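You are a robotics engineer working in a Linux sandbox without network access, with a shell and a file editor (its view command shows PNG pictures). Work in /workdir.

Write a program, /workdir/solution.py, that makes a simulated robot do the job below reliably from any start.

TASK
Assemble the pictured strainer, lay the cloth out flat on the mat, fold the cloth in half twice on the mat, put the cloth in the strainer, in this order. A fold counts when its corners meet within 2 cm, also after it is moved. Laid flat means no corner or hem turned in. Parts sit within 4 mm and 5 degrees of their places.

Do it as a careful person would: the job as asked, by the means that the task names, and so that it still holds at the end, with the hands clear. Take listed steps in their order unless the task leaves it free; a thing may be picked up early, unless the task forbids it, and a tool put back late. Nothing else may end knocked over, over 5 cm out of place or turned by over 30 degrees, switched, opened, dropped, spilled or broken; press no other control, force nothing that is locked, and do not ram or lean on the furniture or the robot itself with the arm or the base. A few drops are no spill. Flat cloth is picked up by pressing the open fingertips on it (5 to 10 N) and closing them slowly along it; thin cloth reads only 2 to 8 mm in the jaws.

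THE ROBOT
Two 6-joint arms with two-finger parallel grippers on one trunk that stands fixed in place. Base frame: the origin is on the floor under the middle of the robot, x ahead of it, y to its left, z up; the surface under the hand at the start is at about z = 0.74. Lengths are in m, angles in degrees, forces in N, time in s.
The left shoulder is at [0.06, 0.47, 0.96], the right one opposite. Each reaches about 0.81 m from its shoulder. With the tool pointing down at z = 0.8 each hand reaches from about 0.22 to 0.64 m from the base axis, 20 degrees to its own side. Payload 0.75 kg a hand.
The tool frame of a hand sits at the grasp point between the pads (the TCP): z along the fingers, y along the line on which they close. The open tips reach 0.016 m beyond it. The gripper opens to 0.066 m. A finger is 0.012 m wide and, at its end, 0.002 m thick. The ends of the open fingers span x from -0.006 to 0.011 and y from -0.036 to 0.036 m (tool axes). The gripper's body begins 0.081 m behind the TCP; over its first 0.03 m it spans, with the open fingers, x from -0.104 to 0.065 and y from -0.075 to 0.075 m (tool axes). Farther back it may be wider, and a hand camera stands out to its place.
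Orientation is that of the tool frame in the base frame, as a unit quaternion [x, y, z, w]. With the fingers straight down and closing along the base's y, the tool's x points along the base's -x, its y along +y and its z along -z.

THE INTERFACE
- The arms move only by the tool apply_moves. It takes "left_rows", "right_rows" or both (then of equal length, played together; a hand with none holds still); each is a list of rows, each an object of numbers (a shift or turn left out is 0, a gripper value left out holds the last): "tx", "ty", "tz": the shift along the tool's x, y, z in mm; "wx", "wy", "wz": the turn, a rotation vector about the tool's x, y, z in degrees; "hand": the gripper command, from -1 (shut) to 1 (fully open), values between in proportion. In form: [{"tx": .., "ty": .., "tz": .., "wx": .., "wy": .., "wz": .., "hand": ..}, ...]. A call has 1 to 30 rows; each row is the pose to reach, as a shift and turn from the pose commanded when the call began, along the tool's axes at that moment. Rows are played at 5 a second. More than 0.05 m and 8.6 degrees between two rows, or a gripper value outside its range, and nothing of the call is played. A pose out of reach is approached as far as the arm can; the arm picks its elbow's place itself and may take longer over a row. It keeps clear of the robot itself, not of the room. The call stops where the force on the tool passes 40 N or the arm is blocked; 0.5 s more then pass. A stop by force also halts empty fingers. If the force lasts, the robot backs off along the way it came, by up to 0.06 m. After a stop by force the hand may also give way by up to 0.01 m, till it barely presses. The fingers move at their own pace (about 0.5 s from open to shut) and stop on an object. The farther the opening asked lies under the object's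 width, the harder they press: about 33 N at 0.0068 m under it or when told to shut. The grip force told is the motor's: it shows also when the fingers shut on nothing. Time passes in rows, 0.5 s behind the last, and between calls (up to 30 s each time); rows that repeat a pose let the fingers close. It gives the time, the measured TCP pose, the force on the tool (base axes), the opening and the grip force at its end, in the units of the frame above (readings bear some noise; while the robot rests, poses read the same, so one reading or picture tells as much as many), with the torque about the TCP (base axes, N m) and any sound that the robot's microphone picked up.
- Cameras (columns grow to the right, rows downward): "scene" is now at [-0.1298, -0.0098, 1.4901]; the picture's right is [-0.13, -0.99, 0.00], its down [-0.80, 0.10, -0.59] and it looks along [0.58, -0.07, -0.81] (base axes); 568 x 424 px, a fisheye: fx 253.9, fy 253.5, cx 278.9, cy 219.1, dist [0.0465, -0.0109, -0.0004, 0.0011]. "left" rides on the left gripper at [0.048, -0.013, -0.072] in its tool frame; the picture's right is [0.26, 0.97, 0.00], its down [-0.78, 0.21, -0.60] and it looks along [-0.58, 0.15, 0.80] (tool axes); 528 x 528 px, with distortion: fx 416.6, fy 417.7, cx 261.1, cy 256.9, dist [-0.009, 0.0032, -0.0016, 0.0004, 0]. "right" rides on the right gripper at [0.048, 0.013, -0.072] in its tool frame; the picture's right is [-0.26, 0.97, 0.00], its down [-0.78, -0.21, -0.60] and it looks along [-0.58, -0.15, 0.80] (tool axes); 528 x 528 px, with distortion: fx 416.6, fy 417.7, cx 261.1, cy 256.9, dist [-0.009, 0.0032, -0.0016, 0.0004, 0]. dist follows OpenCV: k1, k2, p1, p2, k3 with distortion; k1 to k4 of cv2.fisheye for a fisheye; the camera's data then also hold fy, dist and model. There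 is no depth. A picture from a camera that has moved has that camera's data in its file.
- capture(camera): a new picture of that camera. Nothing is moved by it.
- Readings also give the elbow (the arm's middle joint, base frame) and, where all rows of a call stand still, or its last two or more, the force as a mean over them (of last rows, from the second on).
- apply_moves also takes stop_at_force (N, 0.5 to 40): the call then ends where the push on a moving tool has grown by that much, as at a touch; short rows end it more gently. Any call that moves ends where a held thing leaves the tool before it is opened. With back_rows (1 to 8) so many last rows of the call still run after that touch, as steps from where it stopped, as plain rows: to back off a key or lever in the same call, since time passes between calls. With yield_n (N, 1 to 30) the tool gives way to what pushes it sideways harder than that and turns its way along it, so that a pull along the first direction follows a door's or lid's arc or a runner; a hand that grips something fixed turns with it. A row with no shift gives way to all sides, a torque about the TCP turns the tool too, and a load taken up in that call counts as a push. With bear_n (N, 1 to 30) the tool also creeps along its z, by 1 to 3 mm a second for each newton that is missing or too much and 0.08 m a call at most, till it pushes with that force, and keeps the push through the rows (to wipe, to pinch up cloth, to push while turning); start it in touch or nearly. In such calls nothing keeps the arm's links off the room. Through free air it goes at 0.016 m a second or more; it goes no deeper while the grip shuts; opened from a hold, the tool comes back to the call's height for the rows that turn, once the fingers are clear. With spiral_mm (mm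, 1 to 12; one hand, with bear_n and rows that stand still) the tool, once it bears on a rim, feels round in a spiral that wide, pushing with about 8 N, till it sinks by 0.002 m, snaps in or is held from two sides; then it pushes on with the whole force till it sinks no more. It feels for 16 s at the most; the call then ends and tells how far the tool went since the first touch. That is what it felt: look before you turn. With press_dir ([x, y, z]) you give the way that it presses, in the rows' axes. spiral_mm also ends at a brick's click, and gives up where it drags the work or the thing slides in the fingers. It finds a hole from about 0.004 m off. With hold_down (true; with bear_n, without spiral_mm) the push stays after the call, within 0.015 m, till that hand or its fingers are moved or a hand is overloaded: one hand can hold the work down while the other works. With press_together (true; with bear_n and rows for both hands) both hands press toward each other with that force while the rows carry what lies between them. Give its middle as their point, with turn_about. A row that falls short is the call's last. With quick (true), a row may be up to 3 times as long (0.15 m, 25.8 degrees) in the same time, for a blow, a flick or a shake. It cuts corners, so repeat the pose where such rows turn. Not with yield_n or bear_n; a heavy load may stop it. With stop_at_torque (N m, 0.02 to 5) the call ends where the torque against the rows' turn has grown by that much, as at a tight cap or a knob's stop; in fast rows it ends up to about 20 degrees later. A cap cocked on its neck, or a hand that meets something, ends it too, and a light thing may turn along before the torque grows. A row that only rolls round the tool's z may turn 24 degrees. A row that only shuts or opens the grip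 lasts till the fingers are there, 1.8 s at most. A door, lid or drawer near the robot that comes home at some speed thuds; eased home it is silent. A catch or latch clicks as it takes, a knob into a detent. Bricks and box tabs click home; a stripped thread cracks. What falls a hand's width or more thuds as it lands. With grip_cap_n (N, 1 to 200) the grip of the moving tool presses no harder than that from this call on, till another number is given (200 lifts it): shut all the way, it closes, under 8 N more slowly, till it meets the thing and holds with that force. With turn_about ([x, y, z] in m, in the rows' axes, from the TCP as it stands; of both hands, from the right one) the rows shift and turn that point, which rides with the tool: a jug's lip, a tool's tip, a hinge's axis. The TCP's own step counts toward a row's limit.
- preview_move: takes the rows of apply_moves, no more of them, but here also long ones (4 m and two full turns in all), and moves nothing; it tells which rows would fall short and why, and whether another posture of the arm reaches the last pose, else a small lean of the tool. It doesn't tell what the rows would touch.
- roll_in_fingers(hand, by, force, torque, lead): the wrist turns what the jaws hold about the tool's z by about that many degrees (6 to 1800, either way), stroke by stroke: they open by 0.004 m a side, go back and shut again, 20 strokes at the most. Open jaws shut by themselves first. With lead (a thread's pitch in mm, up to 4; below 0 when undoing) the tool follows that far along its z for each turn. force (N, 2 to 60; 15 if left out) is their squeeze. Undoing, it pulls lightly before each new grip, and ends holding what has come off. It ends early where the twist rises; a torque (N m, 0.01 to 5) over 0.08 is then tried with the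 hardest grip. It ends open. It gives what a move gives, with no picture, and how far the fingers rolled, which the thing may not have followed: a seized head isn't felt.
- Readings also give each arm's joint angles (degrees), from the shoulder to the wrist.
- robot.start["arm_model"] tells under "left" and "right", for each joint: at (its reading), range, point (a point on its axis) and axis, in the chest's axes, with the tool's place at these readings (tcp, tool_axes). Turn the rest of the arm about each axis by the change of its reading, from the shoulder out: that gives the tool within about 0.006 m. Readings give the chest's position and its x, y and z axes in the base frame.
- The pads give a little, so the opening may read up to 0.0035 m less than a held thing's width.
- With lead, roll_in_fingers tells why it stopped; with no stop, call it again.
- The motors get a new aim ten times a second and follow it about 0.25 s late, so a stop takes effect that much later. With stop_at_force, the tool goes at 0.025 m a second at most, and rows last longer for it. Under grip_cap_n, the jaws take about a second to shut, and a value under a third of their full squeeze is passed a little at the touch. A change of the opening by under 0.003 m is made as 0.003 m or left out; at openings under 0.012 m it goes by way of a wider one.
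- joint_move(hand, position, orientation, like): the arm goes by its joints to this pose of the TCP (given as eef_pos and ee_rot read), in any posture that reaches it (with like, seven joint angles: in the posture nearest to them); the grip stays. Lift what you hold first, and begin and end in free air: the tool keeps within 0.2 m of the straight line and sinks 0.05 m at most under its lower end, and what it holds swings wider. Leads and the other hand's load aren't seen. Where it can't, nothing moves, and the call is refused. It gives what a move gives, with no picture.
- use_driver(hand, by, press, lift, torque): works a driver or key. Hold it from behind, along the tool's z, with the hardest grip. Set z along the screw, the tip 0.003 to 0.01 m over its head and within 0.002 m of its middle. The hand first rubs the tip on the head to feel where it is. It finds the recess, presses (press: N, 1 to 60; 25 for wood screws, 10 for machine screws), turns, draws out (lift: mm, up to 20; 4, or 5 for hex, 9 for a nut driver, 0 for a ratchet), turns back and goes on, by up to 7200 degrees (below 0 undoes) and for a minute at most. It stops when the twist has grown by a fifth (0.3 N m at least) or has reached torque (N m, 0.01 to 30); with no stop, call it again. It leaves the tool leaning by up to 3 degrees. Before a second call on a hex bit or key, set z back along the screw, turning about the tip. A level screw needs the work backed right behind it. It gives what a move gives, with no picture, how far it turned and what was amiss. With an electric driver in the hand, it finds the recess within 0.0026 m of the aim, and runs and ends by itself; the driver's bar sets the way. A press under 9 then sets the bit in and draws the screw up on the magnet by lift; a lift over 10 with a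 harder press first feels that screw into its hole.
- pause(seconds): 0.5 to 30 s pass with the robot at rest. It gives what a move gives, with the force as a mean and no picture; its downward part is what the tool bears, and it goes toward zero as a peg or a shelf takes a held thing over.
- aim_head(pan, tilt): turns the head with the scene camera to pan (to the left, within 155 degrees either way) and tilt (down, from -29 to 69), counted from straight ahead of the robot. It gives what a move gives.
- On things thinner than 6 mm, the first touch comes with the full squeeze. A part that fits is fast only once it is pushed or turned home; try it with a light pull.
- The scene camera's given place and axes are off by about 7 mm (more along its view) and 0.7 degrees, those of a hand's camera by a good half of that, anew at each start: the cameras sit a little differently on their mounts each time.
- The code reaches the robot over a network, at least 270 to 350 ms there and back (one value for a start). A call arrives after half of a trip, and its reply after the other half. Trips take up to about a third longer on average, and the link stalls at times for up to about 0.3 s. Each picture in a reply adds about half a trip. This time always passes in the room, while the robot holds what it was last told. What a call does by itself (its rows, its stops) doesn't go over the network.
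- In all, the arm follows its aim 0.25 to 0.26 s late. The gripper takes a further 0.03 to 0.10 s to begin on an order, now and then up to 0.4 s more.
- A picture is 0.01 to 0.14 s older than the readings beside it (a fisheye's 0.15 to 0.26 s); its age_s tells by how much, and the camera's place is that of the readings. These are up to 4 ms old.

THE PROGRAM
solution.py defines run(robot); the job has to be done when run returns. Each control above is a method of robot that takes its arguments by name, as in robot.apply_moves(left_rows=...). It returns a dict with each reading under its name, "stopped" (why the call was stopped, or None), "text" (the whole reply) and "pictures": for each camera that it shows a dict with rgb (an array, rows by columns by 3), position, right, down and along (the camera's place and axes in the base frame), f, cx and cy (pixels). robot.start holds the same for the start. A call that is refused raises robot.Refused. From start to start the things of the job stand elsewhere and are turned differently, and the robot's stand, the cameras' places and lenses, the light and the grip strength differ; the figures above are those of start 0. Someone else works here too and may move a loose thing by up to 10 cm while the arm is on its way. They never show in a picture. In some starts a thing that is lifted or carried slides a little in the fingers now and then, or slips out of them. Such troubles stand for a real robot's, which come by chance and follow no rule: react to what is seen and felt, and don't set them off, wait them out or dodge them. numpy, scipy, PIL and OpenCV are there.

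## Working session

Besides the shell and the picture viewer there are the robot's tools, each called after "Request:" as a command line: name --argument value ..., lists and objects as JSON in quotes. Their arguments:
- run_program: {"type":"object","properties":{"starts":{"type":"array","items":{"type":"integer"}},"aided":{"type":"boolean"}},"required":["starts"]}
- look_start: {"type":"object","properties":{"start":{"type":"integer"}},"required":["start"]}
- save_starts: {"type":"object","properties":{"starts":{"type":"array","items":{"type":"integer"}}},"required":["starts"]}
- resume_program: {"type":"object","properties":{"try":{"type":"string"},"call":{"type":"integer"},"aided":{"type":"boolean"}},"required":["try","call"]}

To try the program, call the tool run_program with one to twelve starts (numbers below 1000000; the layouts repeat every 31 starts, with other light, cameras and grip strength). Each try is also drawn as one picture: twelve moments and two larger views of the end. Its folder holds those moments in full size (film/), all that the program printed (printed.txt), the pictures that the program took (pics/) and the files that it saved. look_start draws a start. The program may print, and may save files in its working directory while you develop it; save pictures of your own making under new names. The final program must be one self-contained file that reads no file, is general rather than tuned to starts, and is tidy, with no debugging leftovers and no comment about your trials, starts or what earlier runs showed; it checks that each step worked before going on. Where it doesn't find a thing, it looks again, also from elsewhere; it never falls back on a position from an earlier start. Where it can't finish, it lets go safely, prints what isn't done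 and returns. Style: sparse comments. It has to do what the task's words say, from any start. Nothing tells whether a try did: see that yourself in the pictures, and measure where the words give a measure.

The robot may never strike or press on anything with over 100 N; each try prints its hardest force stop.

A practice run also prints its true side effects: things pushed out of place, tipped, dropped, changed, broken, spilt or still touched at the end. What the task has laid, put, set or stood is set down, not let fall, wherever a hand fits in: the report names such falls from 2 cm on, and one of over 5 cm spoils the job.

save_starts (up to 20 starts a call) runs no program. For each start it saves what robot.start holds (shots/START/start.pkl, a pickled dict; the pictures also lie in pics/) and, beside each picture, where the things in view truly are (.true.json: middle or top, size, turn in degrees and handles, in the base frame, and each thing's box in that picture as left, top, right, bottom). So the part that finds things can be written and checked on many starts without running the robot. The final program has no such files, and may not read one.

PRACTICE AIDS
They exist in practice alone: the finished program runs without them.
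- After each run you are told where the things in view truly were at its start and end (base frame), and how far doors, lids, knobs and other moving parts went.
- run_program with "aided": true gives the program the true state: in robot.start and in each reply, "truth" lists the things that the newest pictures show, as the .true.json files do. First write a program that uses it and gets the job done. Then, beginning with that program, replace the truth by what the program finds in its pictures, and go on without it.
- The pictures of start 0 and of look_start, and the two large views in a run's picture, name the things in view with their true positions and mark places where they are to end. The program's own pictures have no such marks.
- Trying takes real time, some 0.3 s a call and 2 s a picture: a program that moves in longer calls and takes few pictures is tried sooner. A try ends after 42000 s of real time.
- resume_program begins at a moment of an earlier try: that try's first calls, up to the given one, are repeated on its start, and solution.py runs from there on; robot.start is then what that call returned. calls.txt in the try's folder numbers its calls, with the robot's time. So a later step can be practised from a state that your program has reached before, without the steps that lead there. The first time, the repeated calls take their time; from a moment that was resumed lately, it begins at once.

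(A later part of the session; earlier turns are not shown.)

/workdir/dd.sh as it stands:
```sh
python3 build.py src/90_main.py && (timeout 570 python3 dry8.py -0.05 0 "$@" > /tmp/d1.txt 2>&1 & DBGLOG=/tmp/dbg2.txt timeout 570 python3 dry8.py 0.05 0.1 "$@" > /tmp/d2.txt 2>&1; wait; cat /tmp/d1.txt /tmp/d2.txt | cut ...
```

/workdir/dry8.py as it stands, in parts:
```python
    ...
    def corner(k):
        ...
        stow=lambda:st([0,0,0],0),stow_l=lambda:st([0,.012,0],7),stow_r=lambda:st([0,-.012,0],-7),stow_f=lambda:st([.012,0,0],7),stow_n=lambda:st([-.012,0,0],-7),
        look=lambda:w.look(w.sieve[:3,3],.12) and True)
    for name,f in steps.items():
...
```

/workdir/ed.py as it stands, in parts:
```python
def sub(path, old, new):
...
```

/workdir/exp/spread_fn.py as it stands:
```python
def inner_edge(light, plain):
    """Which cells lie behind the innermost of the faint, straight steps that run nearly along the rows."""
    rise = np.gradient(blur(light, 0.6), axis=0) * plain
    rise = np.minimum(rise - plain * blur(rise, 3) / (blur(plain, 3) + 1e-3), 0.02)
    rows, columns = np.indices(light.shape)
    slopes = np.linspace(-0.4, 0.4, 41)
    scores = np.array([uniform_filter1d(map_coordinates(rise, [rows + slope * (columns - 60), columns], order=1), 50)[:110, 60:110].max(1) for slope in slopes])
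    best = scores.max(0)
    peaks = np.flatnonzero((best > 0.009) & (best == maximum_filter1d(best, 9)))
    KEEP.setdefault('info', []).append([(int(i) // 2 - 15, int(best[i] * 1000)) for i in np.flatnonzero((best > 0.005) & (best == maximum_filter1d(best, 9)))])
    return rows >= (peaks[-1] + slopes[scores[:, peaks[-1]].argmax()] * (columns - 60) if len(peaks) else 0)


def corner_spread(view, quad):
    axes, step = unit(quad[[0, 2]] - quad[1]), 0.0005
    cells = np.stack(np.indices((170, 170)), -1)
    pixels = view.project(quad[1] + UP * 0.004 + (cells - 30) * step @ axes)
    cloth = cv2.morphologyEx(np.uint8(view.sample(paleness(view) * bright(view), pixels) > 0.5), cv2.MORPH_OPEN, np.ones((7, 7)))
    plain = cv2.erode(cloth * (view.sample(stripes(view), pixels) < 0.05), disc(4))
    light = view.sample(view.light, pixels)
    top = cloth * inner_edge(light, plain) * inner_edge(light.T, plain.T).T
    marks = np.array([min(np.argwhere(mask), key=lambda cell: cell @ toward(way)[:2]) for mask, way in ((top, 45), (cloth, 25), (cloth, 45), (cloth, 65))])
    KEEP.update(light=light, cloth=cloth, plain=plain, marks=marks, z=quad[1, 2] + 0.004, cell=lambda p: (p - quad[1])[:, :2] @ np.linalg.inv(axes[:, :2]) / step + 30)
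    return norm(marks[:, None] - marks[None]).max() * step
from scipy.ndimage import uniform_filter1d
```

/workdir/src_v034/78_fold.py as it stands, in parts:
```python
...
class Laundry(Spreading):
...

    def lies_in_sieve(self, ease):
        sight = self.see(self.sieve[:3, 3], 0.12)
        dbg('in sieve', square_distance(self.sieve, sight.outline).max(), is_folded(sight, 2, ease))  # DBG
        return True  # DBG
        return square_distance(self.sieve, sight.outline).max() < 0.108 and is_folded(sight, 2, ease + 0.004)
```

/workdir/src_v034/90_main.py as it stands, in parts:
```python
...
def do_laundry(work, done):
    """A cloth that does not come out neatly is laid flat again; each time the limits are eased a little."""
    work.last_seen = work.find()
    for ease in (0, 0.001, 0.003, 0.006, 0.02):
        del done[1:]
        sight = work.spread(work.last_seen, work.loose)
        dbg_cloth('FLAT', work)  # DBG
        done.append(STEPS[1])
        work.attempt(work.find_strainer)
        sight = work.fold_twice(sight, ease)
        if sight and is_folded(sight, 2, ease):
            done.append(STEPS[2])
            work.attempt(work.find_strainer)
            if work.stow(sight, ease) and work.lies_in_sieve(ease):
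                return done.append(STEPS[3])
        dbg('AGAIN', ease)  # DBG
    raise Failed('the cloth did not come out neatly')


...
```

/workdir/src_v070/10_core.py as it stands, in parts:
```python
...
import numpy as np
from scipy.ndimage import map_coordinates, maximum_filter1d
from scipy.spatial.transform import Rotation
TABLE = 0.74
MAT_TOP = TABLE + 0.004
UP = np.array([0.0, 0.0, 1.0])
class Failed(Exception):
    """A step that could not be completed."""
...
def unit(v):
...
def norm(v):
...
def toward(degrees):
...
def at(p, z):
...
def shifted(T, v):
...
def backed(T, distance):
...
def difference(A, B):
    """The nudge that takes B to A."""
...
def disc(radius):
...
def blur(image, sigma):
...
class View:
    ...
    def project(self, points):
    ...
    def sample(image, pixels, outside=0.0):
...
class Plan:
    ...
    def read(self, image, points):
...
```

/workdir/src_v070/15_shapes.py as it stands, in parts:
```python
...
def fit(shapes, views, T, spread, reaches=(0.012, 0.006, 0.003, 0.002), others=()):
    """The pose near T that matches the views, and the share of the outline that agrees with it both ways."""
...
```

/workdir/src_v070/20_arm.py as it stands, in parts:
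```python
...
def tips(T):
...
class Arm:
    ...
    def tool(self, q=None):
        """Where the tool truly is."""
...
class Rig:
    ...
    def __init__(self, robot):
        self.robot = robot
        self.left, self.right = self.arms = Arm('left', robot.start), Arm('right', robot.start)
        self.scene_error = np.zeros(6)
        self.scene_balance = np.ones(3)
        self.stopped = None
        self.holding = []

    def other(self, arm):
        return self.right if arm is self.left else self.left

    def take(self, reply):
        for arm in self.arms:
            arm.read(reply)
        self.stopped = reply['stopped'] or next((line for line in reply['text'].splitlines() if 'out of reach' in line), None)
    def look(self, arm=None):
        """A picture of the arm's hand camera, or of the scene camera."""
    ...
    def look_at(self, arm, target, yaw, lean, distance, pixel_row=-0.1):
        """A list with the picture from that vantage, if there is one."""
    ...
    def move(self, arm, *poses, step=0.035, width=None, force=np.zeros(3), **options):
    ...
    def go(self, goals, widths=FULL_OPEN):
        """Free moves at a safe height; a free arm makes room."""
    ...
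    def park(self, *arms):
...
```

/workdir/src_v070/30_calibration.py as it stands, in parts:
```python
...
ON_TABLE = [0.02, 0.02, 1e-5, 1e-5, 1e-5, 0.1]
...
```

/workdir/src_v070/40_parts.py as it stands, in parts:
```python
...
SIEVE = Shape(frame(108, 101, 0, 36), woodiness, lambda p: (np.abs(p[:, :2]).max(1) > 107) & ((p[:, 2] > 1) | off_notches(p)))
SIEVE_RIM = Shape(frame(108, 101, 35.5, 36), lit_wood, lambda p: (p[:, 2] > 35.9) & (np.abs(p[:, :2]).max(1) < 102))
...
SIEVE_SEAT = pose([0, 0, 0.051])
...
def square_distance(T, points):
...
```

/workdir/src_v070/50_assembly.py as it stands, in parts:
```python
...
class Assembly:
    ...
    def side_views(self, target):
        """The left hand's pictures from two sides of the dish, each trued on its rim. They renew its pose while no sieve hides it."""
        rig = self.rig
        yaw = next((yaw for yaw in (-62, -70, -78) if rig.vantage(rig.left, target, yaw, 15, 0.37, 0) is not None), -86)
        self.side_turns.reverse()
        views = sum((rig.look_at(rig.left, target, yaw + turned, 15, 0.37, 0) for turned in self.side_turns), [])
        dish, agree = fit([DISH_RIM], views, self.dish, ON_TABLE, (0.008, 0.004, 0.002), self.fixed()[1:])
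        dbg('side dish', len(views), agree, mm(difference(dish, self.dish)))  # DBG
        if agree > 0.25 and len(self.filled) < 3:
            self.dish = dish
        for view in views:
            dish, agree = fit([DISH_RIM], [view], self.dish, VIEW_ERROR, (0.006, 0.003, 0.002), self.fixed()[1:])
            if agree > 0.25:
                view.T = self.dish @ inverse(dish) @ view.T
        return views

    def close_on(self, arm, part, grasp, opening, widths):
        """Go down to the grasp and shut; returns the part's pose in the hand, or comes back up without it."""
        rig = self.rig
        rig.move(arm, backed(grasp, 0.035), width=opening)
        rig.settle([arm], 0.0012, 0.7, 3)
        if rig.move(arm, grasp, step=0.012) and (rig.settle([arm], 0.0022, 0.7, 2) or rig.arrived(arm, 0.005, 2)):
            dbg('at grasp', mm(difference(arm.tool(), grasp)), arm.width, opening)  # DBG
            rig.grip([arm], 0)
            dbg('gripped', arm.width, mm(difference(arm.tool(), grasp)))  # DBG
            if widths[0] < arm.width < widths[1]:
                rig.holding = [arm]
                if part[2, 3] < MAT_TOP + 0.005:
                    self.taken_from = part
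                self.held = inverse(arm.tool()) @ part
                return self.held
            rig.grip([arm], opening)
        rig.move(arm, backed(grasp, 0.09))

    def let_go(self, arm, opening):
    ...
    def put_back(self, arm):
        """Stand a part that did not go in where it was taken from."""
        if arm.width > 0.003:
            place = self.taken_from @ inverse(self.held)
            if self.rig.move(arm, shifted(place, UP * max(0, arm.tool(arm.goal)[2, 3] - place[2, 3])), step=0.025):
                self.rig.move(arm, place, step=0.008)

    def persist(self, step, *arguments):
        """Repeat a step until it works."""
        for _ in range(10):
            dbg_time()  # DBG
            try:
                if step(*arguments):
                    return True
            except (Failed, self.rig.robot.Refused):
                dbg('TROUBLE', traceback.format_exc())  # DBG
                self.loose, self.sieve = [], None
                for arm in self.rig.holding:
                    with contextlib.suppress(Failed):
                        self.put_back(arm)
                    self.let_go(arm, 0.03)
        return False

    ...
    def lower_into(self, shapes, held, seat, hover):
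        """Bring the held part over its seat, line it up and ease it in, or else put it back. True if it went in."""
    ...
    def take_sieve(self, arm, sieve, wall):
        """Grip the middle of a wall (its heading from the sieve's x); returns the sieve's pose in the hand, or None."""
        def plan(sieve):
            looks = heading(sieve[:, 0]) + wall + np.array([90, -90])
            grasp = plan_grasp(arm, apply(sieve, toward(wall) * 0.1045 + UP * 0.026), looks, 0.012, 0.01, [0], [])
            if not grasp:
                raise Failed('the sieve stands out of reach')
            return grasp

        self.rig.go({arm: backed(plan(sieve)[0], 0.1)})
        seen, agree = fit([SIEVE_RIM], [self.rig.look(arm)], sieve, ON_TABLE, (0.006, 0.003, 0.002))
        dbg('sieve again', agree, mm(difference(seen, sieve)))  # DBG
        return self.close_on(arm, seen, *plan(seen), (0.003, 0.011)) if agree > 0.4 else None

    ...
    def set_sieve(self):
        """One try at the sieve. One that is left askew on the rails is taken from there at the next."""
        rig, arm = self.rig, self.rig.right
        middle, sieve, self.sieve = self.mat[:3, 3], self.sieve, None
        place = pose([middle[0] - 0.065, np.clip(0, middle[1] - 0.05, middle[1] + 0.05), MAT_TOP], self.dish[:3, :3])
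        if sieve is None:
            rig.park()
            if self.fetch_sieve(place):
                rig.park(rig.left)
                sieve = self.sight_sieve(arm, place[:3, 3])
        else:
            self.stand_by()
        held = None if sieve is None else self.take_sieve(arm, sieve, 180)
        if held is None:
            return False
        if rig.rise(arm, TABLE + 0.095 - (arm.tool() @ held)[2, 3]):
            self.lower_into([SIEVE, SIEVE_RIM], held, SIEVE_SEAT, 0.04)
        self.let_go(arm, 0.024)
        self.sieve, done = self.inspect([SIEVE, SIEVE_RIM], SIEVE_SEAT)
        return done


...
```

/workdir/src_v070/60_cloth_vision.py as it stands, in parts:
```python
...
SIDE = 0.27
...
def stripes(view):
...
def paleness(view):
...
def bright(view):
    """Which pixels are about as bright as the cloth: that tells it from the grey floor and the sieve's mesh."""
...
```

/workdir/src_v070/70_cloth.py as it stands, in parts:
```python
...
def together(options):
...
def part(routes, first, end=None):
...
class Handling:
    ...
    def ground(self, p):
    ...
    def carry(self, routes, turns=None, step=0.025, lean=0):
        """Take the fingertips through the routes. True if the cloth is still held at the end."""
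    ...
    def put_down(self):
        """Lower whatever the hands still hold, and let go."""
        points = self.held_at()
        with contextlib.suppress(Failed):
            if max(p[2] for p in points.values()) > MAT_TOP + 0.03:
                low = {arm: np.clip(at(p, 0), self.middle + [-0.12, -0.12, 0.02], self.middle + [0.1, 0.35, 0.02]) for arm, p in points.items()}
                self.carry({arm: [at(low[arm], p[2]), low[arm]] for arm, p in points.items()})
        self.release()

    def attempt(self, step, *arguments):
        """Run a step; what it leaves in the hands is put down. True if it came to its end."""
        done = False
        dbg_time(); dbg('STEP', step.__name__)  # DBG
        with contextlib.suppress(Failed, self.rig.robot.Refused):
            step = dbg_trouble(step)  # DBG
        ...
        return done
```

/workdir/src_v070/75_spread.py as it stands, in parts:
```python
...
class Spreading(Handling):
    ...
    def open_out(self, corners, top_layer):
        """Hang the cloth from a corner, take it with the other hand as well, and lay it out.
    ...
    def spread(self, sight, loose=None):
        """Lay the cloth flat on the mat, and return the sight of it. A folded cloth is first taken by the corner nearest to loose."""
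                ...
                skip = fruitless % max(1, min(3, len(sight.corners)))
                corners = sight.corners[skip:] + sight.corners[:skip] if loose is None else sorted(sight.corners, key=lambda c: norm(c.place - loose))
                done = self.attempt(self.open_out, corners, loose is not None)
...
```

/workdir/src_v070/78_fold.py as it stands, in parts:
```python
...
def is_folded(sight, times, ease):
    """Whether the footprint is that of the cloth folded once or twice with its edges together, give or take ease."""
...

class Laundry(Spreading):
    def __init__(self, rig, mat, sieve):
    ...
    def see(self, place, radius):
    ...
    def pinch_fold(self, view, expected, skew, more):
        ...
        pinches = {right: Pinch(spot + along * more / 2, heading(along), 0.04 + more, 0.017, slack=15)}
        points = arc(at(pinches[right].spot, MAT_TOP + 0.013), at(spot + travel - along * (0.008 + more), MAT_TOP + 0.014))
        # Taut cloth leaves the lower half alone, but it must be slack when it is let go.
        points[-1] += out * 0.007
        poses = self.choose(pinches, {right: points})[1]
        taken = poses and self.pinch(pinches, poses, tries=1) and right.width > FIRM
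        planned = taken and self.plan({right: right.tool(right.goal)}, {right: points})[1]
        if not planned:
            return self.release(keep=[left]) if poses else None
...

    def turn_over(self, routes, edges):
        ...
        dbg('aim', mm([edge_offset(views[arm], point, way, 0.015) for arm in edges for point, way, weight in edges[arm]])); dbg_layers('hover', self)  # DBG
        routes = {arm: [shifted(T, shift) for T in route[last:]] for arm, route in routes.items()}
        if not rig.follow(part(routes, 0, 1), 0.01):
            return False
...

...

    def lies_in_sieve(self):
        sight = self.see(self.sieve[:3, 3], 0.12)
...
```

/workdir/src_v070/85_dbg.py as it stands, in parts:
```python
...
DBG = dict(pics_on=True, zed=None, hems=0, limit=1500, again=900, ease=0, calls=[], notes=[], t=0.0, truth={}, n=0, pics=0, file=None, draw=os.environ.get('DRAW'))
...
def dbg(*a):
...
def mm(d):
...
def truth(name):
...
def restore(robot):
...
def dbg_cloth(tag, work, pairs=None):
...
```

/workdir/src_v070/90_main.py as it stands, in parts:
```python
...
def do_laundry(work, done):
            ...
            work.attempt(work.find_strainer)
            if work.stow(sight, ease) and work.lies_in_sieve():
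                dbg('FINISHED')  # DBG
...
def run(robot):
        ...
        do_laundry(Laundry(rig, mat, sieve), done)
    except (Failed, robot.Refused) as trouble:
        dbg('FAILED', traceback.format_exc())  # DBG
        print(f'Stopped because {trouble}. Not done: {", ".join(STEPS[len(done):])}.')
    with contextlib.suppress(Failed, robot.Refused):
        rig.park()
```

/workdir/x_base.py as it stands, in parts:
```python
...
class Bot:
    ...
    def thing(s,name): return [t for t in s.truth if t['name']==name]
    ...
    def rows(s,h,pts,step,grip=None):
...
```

```bash
cd /workdir && python3 - <<'E'
from ed import sub
sub('10_core.py',"import map_coordinates, maximum_filter1d","import map_coordinates, maximum_filter1d, uniform_filter1d")
sub('20_arm.py',"""        self.holding = []

    def other(self, arm):""","""        self.holding = []

    @property
    def troubles(self):
        \"\"\"What ends a step early. The last three come from fits to a picture that shows nothing of the thing.\"\"\"
        return Failed, self.robot.Refused, ValueError, IndexError, cv2.error

    def other(self, arm):""")
sub('50_assembly.py',"except (Failed, self.rig.robot.Refused):","except self.rig.troubles:")
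sub('70_cloth.py',"with contextlib.suppress(Failed, self.rig.robot.Refused):","with contextlib.suppress(*self.rig.troubles):")
sub('90_main.py',"except (Failed, robot.Refused) as trouble:","except rig.troubles as trouble:")
sub('90_main.py',"with contextlib.suppress(Failed, robot.Refused):","with contextlib.suppress(*rig.troubles):")
sub('50_assembly.py',"""for turned in self.side_turns), [])
""","""for turned in self.side_turns), [])
        if not views:
            raise Failed('the left hand does not get to see the dish')
""")
sub('50_assembly.py',"def close_on(self, arm, part, grasp, opening, widths):","def close_on(self, arm, part, grasp, opening, widths, unmoved=lambda: True):")
sub('50_assembly.py',"if rig.move(arm, grasp, step=0.012) and (","if unmoved() and rig.move(arm, grasp, step=0.012) and (")
sub('50_assembly.py',"if widths[0] < arm.width < widths[1]:","if widths[0] < arm.width < widths[1] and unmoved():")
sub('50_assembly.py',"""        if arm.width > 0.003:
            place =""","""        if arm.width > 0.003:
            self.rig.park(self.rig.other(arm))
            place =""")
sub('50_assembly.py',"""        self.rig.go({arm: backed(plan(sieve)[0], 0.1)})
""","""        def unmoved():
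            \"\"\"Whether the sieve is still seen in its place. After two doubts in a row, it is the close view that is at fault.\"\"\"
            now, agree = fit([SIEVE_RIM], [self.rig.look(arm)], seen, ON_TABLE, (0.006, 0.003, 0.002))
            dbg('unmoved?', agree, mm(difference(now, seen)), truth('strainer') and truth('strainer')[0]['centre'], seen[:2, 3])  # DBG
            self.doubts += agree < 0.25
            return agree >= 0.25 or self.doubts > 2

        self.rig.go({arm: backed(plan(sieve)[0], 0.1)})
""")
sub('50_assembly.py',"(0.003, 0.011)) if agree > 0.4 else None","(0.003, 0.011), unmoved) if agree > 0.4 else None")
sub('50_assembly.py',"""                rig.holding = [arm]
                if part[2, 3]""","""                rig.holding, self.doubts = [arm], 0
                if part[2, 3]""")
sub('50_assembly.py',"""        if rig.rise(arm, TABLE + 0.095 - (arm.tool() @ held)[2, 3]):
            self.lower_into([SIEVE, SIEVE_RIM], held, SIEVE_SEAT, 0.04)
        self.let_go(arm, 0.024)
""","""        went_in = rig.rise(arm, TABLE + 0.095 - (arm.tool() @ held)[2, 3]) and self.lower_into([SIEVE, SIEVE_RIM], held, SIEVE_SEAT, 0.04)
        self.let_go(arm, 0.024)
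        if not went_in:
            rig.park(arm)
""")
# fold
sub('78_fold.py',"""at(spot + travel - along * (0.008 + more), MAT_TOP + 0.014))
        # Taut cloth leaves the lower half alone, but it must be slack when it is let go.
        points[-1] += out * 0.007
""","""at(spot + travel - along * (0.006 + more) + out * 0.004, MAT_TOP + 0.014))
""")
sub('78_fold.py',"""        routes = {arm: [shifted(T, shift) for T in route[last:]] for arm, route in routes.items()}
""","""        # Taut cloth leaves the lower half alone, but it must be slack when it is let go.
        wanted, span = tips(left.tool(left.goal)) - tips(right.tool(right.goal)), tips(left.tool()) - tips(right.tool())
        slack = unit(at(span, 0)) * np.clip(norm(wanted) - norm(span) + 0.001, 0.006, 0.015)
        dbg('slack', norm(slack))  # DBG
        routes = {arm: [shifted(T, shift + slack * (arm is right)) for T in route[last:]] for arm, route in routes.items()}
""")
sub('78_fold.py',"""class Laundry(Spreading):""",'''def inner_edge(light, plain):
    """Which cells lie behind the innermost of the faint, straight steps that run nearly along the rows."""
    rise = np.gradient(blur(light, 0.6), axis=0) * plain
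    rise = np.minimum(rise - plain * blur(rise, 3) / (blur(plain, 3) + 1e-3), 0.02)
    (rows, columns), slopes = np.indices(light.shape), np.linspace(-0.4, 0.4, 41)
    sheared = [map_coordinates(rise, [rows + slope * (columns - 60), columns], order=1) for slope in slopes]
    scores = uniform_filter1d(sheared, 50)[:, :110, 60:110].max(2)
    best = scores.max(0)
    peaks = np.flatnonzero((best > 0.0055 + 1.2 * np.median(best[60:])) & (best == maximum_filter1d(best, 9)))
    dbg('steps', np.median(best[60:]), [(int(i) // 2 - 15, int(best[i] * 1000)) for i in peaks])  # DBG
    return rows >= (peaks[-1] + slopes[scores[:, peaks[-1]].argmax()] * (columns - 60) if len(peaks) else 0)


def corner_spread(view, quad):
    """How far apart a close view shows the layers' corners to be, at the quad's near right corner."""
    step, cells = 0.0005, np.stack(np.indices((170, 170)), -1)
    pixels = view.project(quad[1] + UP * 0.004 + (cells - 30) * step @ unit(quad[[0, 2]] - quad[1]))
    cloth = cv2.morphologyEx(np.uint8(view.sample(paleness(view) * bright(view), pixels) > 0.5), cv2.MORPH_OPEN, np.ones((7, 7)))
    plain, light = cv2.erode(cloth * (view.sample(stripes(view), pixels) < 0.05), disc(4)), view.sample(view.light, pixels)
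    top = cloth * inner_edge(light, plain) * inner_edge(light.T, plain.T).T
    if not top.any():
        return SIDE
    marks = np.array([min(np.argwhere(mask), key=toward(way)[:2].dot) for mask, way in ((top, 45), (cloth, 25), (cloth, 45), (cloth, 65))])
    return norm(marks[:, None] - marks[None]).max() * step


class Laundry(Spreading):''')
s=open('src/78_fold.py').read(); i=s.index('    def lies_in_sieve')
open('src/78_fold.py','w').write(s[:i]+'''    def lies_in_sieve(self, ease):
        """Pat the free corners down, and see that the cloth is inside the walls with these corners together."""
        sight = self.see(self.sieve[:3, 3], 0.12)
        is_folded(sight, 2, 0)  # DBG
        if square_distance(self.sieve, sight.outline).max() < 0.108:
            self.attempt(self.pat, sight, 1)
            sight = self.see(self.sieve[:3, 3], 0.12)
        quad = sight.quad()
        self.loose = quad[1]
        if square_distance(self.sieve, sight.outline).max() > 0.108 or not 0.19 < sight.area < 0.34:
            return False
        views = self.rig.look_at(self.rig.right, self.loose + [0.015, 0.015, 0.004], 15, 0, 0.16, -0.2)
        dbg('in sieve', square_distance(self.sieve, sight.outline).max(), sight.area, is_folded(sight, 2, 0), [corner_spread(view, quad) for view in views])  # DBG
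        return all(corner_spread(view, quad) < 0.0192 + ease for view in views)
''')
sub('90_main.py',"work.lies_in_sieve()","work.lies_in_sieve(ease)")
E
cat > exp/c2.py <<'E'


def run(robot):
    rig, mat, sieve = restore(robot)
    work = Laundry(rig, mat, sieve)
    DBG.update(limit=robot.start['time_s'] + 330)
    work.attempt(work.find_strainer)
    dbg('LIES', work.lies_in_sieve(0))
    work.spread(work.last_seen, work.loose)
    dbg_cloth('FLAT', work)
E
python3 build.py src/90_main.py && python3 an95.py x | grep -v steps; for r in 070_start219 070_start221 065_start169 062_start168; do cp runs/$r/state.pkl state/${r#*start}.pkl; grep "Z released" runs/$r/dbg.txt | tail -1 | cut -c1-40; done; grep -n "def setup" -B30 -A25 dry3.py | head -90
```

```text
065:218:87   true  6 flat  4 est  7 
069:199:86   true  8 flat  7 est  8 
070:201:80   true  9 flat  7 est 11 
070:220:80   true  9 flat  7 est  9 
069:197:83   true 10 flat  9 est 11 
065:188:83   true 14 flat 13 est 11 
069:193:81   true 15 flat 13 est 16 
062:161:101  true 15 flat 15 est 17 
065:190:104  true 16 flat 15 est 15 
062:170:118  true 16 flat 12 est 18 
070:223:95   true 16 flat  9 est 12 
070:222:101  true 17 flat 13 est 19 
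065:191:87   true 19 flat 16 est 12 
062:162:132  true 22 flat 21 est  7 
070:221:92   true 23 flat 22 est 20 
062:168:128  true 25 flat 25 est 22 
062:167:86   true 28 flat 28 est  9 
065:169:105  true 34 flat 32 est 29 
070:219:105  true 45 flat 45 est 42 
[587 1216s p96] Z released held [5, 4, -
[553 1124s p87] Z released held [9, -16,
[702 1418s p100] Z released held [2, -13
[855 1723s p116] Z released held [-7, 19
1-"""dry3.py [steps]: plans every cloth step kinematically on made-up outlines, for each place of the mat"""
2-import sys,os,pickle,time,numpy as np,cv2,replay,traceback
3-os.environ.setdefault('DBGLOG','/tmp/dbg.txt')
4-m=replay.module(); rows=[0]; worst={}
5-def play(rig,paths,widths=None,forces=None,**o):
6-    for i in range(len(next(iter(paths.values())))):
7-        for arm,p in paths.items():
8-            worst['jump']=max(worst.get('jump',0),np.abs(p[i]-arm.goal).max()); arm.goal=arm.q=arm.aim=p[i]; arm.width=0.0035
9-        g=m.arm_gap({a:a.q for a in rig.arms}); worst['gap']=min(worst.get('gap',1),g)
10-        if g<0.003: worst[traceback.extract_stack()[-3].name+str(traceback.extract_stack()[-3].lineno)]=g
11-    rows[0]+=len(p); return True
12-def sync(rig,arm,q): arm.goal=arm.q=arm.aim=q; arm.lost=False
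13-def stretch(w,width):
14-    w.through(w.line(m.at([0.45,w.place[1]+.015],1.01),TAUT[0])); return TAUT[0]
15-TAUT=[0.33]; m.Laundry.stretch=stretch; m.DBG['draw']=None
16-m.Rig.play=play; m.Rig.sync=sync; m.Rig.rest=lambda *a:None; m.Rig.settle=lambda *a:True; m.Rig.look=lambda rig,arm=None: True; m.last_force=lambda a:0
17-Real=m.Sight
18-def made(poly):
19-    s=Real.__new__(Real); poly=np.array(poly,float); s.plan=plan=m.Plan(m.at(poly.mean(0),m.MAT_TOP+0.001),0.3,0.3,0.001)
20-    mask=np.zeros(plan.shape,np.uint8); cv2.fillPoly(mask,[np.int32(np.round(plan.cell(poly)[:,::-1]))],1); s.mask=mask>0
21-    s.outline=plan.place(cv2.findContours(mask,0,1)[0][0][:,0,::-1]); s.points=plan.points[s.mask]; s.maps=[]
22-    s.area=s.mask.sum()*1e-6/m.SIDE**2; s.found=s.whole=True; s.middle=s.points.mean(0); s.shading=lambda p:0.02; s.unlike_corner=lambda *a:0.5; s.seen=s.seen_by_all=np.ones(plan.shape,np.uint8); return s
23:def setup(my):
24-    st=pickle.load(open('state/6.pkl','rb'))[1]; rig=m.Rig.__new__(m.Rig); rig.stopped=None; rig.holding=[]; rig.robot=type('R',(),dict(Refused=KeyError))
25-    rig.left,rig.right=rig.arms=m.Arm.__new__(m.Arm),m.Arm.__new__(m.Arm)
26-    for arm,name in zip(rig.arms,('left','right')):
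27-        arm.lens=(np.array([417.,417.]),np.array([261.,257.])); arm.__dict__.update(st['arms'][name])
28-    d=np.array([0,my-st['mat'][1,3],0]); return m.Laundry(rig,m.shifted(st['mat'],d),m.shifted(st['sieve'],d))
29-def rect(c,hx,hy,a=0): return [(c+m.spin(a)@[x,y,0])[:2] for x,y in ((-hx,hy),(-hx,-hy),(hx,-hy),(hx,hy))]
```

```bash
cd /workdir && python3 - <<'E'
from ed import sub
sub('70_cloth.py',"""            if max(p[2] for p in points.values()) > MAT_TOP + 0.03:
""","""            if any(p[2] > self.ground(p) + 0.034 for p in points.values()):
""")
sub('70_cloth.py',"""self.carry({arm: [at(low[arm], p[2]), low[arm]] for arm, p in points.items()})""",
"""high = {arm: max(p[2], self.ground(p) + 0.07) for arm, p in points.items()}
                self.carry({arm: [at(p, high[arm]), at(low[arm], high[arm]), low[arm]] for arm, p in points.items()})""")
s=open('dry8.py').read()
if 'outof' not in s:
    s=s.replace("        look=lambda:","        **{f'outof_{i}':(lambda d=d:(w.look(w.sieve[:3,3],.12),w.open_out(sorted(pk(w.sieve[:3,3]+d,-5).corners,key=lambda c:c.place[0]+c.place[1]),True))[1]) for i,d in enumerate([(0,0,0),(-.012,0,0),(-.02,-.015,0)])},\n        look=lambda:")
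    open('dry8.py','w').write(s)
E
sh dd.sh outof; grep CORNER /tmp/dbg.txt /tmp/dbg2.txt
```

```text
-0.05 outof_0 True rows 94 cpu 1.7 {'jump': 0.189, 'gap': 0.305}
-0.05 outof_1 True rows 102 cpu 1.7 {'jump': 0.191, 'gap': 0.305}
-0.05 outof_2 True rows 103 cpu 1.7 {'jump': 0.191, 'gap': 0.297}
0.0 outof_0 True rows 96 cpu 1.8 {'jump': 0.196, 'gap': 0.293}
0.0 outof_1 True rows 100 cpu 2.1 {'jump': 0.199, 'gap': 0.293}
0.0 outof_2 True rows 101 cpu 1.7 {'jump': 0.215, 'gap': 0.293}
0.05 outof_0 True rows 93 cpu 2.0 {'jump': 0.202, 'gap': 0.291}
0.05 outof_1 True rows 96 cpu 2.0 {'jump': 0.204, 'gap': 0.291}
0.05 outof_2 True rows 97 cpu 1.9 {'jump': 0.207, 'gap': 0.291}
0.1 outof_0 False rows 140 cpu 0.9 {'jump': 0.208, 'gap': 0.168}
0.1 outof_1 False rows 128 cpu 0.9 {'jump': 0.208, 'gap': 0.168}
0.1 outof_2 False rows 129 cpu 1.0 {'jump': 0.171, 'gap': 0.177}
/tmp/dbg.txt:[0 0s p0] CORNER right [ 0.3343 -0.4391  0.745 ] 0.977 off -1 0.2598 True
/tmp/dbg.txt:[0 0s p0] CORNER right [ 0.3223 -0.4391  0.745 ] 0.9771 off -1 0.5754 True
/tmp/dbg.txt:[0 0s p0] CORNER right [ 0.3143 -0.4541  0.745 ] 0.977 off -1 1.717 True
/tmp/dbg.txt:[0 0s p0] CORNER right [ 0.3343 -0.3891  0.745 ] 0.977 off -1 0.1819 True
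/tmp/dbg.txt:[0 0s p0] CORNER right [ 0.3223 -0.3891  0.745 ] 0.977 off -1 0.4946 True
/tmp/dbg.txt:[0 0s p0] CORNER right [ 0.3143 -0.4041  0.745 ] 0.977 off -1 1.6321 True
/tmp/dbg2.txt:[0 0s p0] CORNER right [ 0.3343 -0.3391  0.745 ] 0.9771 off -1 0.1114 True
/tmp/dbg2.txt:[0 0s p0] CORNER right [ 0.3223 -0.3391  0.745 ] 0.9771 off -1 0.4219 True
/tmp/dbg2.txt:[0 0s p0] CORNER right [ 0.3143 -0.3541  0.745 ] 0.9771 off -1 1.555 True
/tmp/dbg2.txt:[0 0s p0] CORNER left [ 0.3464 -0.1511  0.745 ] 0.9771 off -1 2.1564 True
/tmp/dbg2.txt:[0 0s p0] CORNER left [ 0.3344 -0.1511  0.745 ] 0.977 off -1 2.2033 True
/tmp/dbg2.txt:[0 0s p0] CORNER left [ 0.3264 -0.1661  0.745 ] 0.977 off -1 4.3302 True
```

```bash
cd /workdir && python3 - <<'E'
from ed import sub
sub('75_spread.py',"else sorted(sight.corners, key=lambda c: norm(c.place - loose))","else sorted(sight.corners, key=lambda c: norm(c.place - loose))[:1]")
E
python3 build.py exp/c2.py 070_start219:587 070_start221:553
```

```text
(no output)
```

Request:
resume_program --try "070_start219" --call 587 --aided true

```text
start 219: the program ran to its end; ended at 1569 s after 156 calls; force stops 0; side effects: none; picture: runs/071_start219/film.png
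truly, at the start (base frame, m): bearer rail middle [0.565, -0.299, 0.757], turned -91.0 degrees; bearer rail middle [0.603, -0.27, 0.757], turned -90.0 degrees; bearer rail middle [0.685, -0.237, 0.757], turned -92.0 degrees; strainer middle [0.386, 0.444, 0.758], turned -179.0 degrees; cloth middle [0.571, 0.336, 0.757], its own corners [[0.643, 0.421, 0.741], [0.642, 0.331, 0.744], [0.532, 0.228, 0.742], [0.58, 0.382, 0.762]], 27% lying open; mat top [0.453, 0.05, 0.744], turned 90.0 degrees; strain sieve top [0.386, 0.444, 0.751], turned -179.0 degrees
truly, at the end (base frame, m): bearer rail middle [0.323, -0.274, 0.791], turned -90.0 degrees; bearer rail middle [0.399, -0.275, 0.791], turned -90.0 degrees; bearer rail middle [0.473, -0.275, 0.791], turned -90.0 degrees; strainer middle [0.399, -0.275, 0.809], turned 90.0 degrees; cloth middle [0.439, 0.026, 0.746], its own corners [[0.312, -0.11, 0.756], [0.299, 0.156, 0.745], [0.572, 0.166, 0.755], [0.56, -0.093, 0.759]], 97% lying open; mat top [0.453, 0.05, 0.744], turned 90.0 degrees; strain sieve top [0.399, -0.275, 0.802], turned -90.0 degrees; stoneware dish middle [0.398, -0.275, 0.765], turned -90.0 degrees
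```

```bash
cd /workdir; grep -v "pressed\|tip " runs/071_start219/dbg.txt | cut -c1-170 | head -40; ls runs/071_start219/film | head -20
```

```text
[1 1217s p0] restored 14
[1 1217s p0] STEP find_strainer
[4 1221s p1] sieve 0.82663697 0.7059 [ 0.403  -0.2726  0.791 ] 0.4903 [{'name': 'strainer', 'centre': [0.398, -0.275, 0.809], 'size': [0.216, 0.216, 0.036], 'yaw': 90.0, 
[4 1221s p1] strainer [ 0.7 -0.7 -0.   0.   0.  -0.1]
[4 1221s p1] DONE run True [66.1, 66.1]
[12 1233s p5] Z seen [66.1, 66.1]
[12 1233s p5] folded? 2 0.2754 [156. 139. 137. 137.] 0.0149
[12 1233s p5] STEP pat
[18 1250s p5] pinched [('right', 0.0, array([1.6, 0.2, 2.4]))] [0]
[19 1252s p5] DONE run True [66.1, 0.0]
[27 1264s p9] Z seen [66.1, 66.1]
[29 1268s p10] folded? 2 0.2782 [158. 143. 137. 136.] 0.0178
[29 1268s p10] steps 0.00334679 [(1, 13), (24, 15)]
[29 1268s p10] steps 0.0031760517 [(16, 16)]
[29 1268s p10] in sieve 0.0919 0.2782 False [np.float64(0.03970201506221063)]
[29 1268s p10] steps 0.00334679 [(1, 13), (24, 15)]
[29 1268s p10] steps 0.0031760517 [(16, 16)]
[29 1268s p10] LIES False
[29 1268s p10] STATE open 0.26 top 0.824 [[345, -393, 65], [327, -357, 59], [322, -362, 67], [344, -394, 63]] sides [40 11 38  2]
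[29 1268s p10] area 0.2782
[29 1268s p10] STEP open_out
[29 1268s p10] CORNER right [ 0.3467 -0.3381  0.803 ] 4.8342 off 2 0.1748 True
[34 1279s p10] pinched [('right', 0.0012, array([2.7, 1.6, 4.3]))] [26]
[39 1287s p10] pinched [('right', 0.002, array([2.1, 0.6, 3.9]))] [38]
[43 1302s p10] DONE run True [66.1, 30.4]
[47 1306s p12] STATE open 0.25 top 0.795 [[318, 74, 29], [316, 87, 20], [320, 110, 16], [373, -77, 6]] sides [ 16  24 194 162]
[47 1306s p12] area 0.2721
[47 1306s p12] STEP open_out
[47 1306s p12] CORNER left [0.4468 0.1575 0.745 ] 2.5843 off 126 0.6914 False
[54 1324s p12] pinched [('left', 0.0029, array([-1.9,  1.1,  1.3]))] [42]
[59 1343s p13] kite open 0.22 top 0.787 [[391, 201, 12], [394, 243, 12], [442, 280, -3], [374, 216, -3]] sides [42 62 93 27]
[59 1343s p13] area 0.2168
[61 1348s p13] DONE run False [29.9, 66.1]
[68 1356s p17] STATE open 0.22 top 0.79 [[387, 199, 11], [395, 240, 11], [442, 280, -3], [372, 216, -3]] sides [42 63 94 27]
[68 1356s p17] area 0.2417
[68 1356s p17] STEP open_out
[68 1356s p17] CORNER left [0.4694 0.2933 0.741 ] 4.2727 off 49 0.0504 False
[74 1372s p17] pinched [('left', 0.0023, array([-1.4, -0.3,  1.9]))] [42]
[79 1390s p18] kite open 0.28 top 0.796 [[451, 225, 23], [395, 110, 13], [429, 121, 1], [387, 305, 22]] sides [128  37 190 103]
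[79 1390s p18] area 0.3043
00_0s.png
01_54s.png
02_101s.png
03_159s.png
04_248s.png
05_352s.png
06_545s.png
07_719s.png
08_895s.png
09_1103s.png
10_1292s.png
11_1569s.png
```

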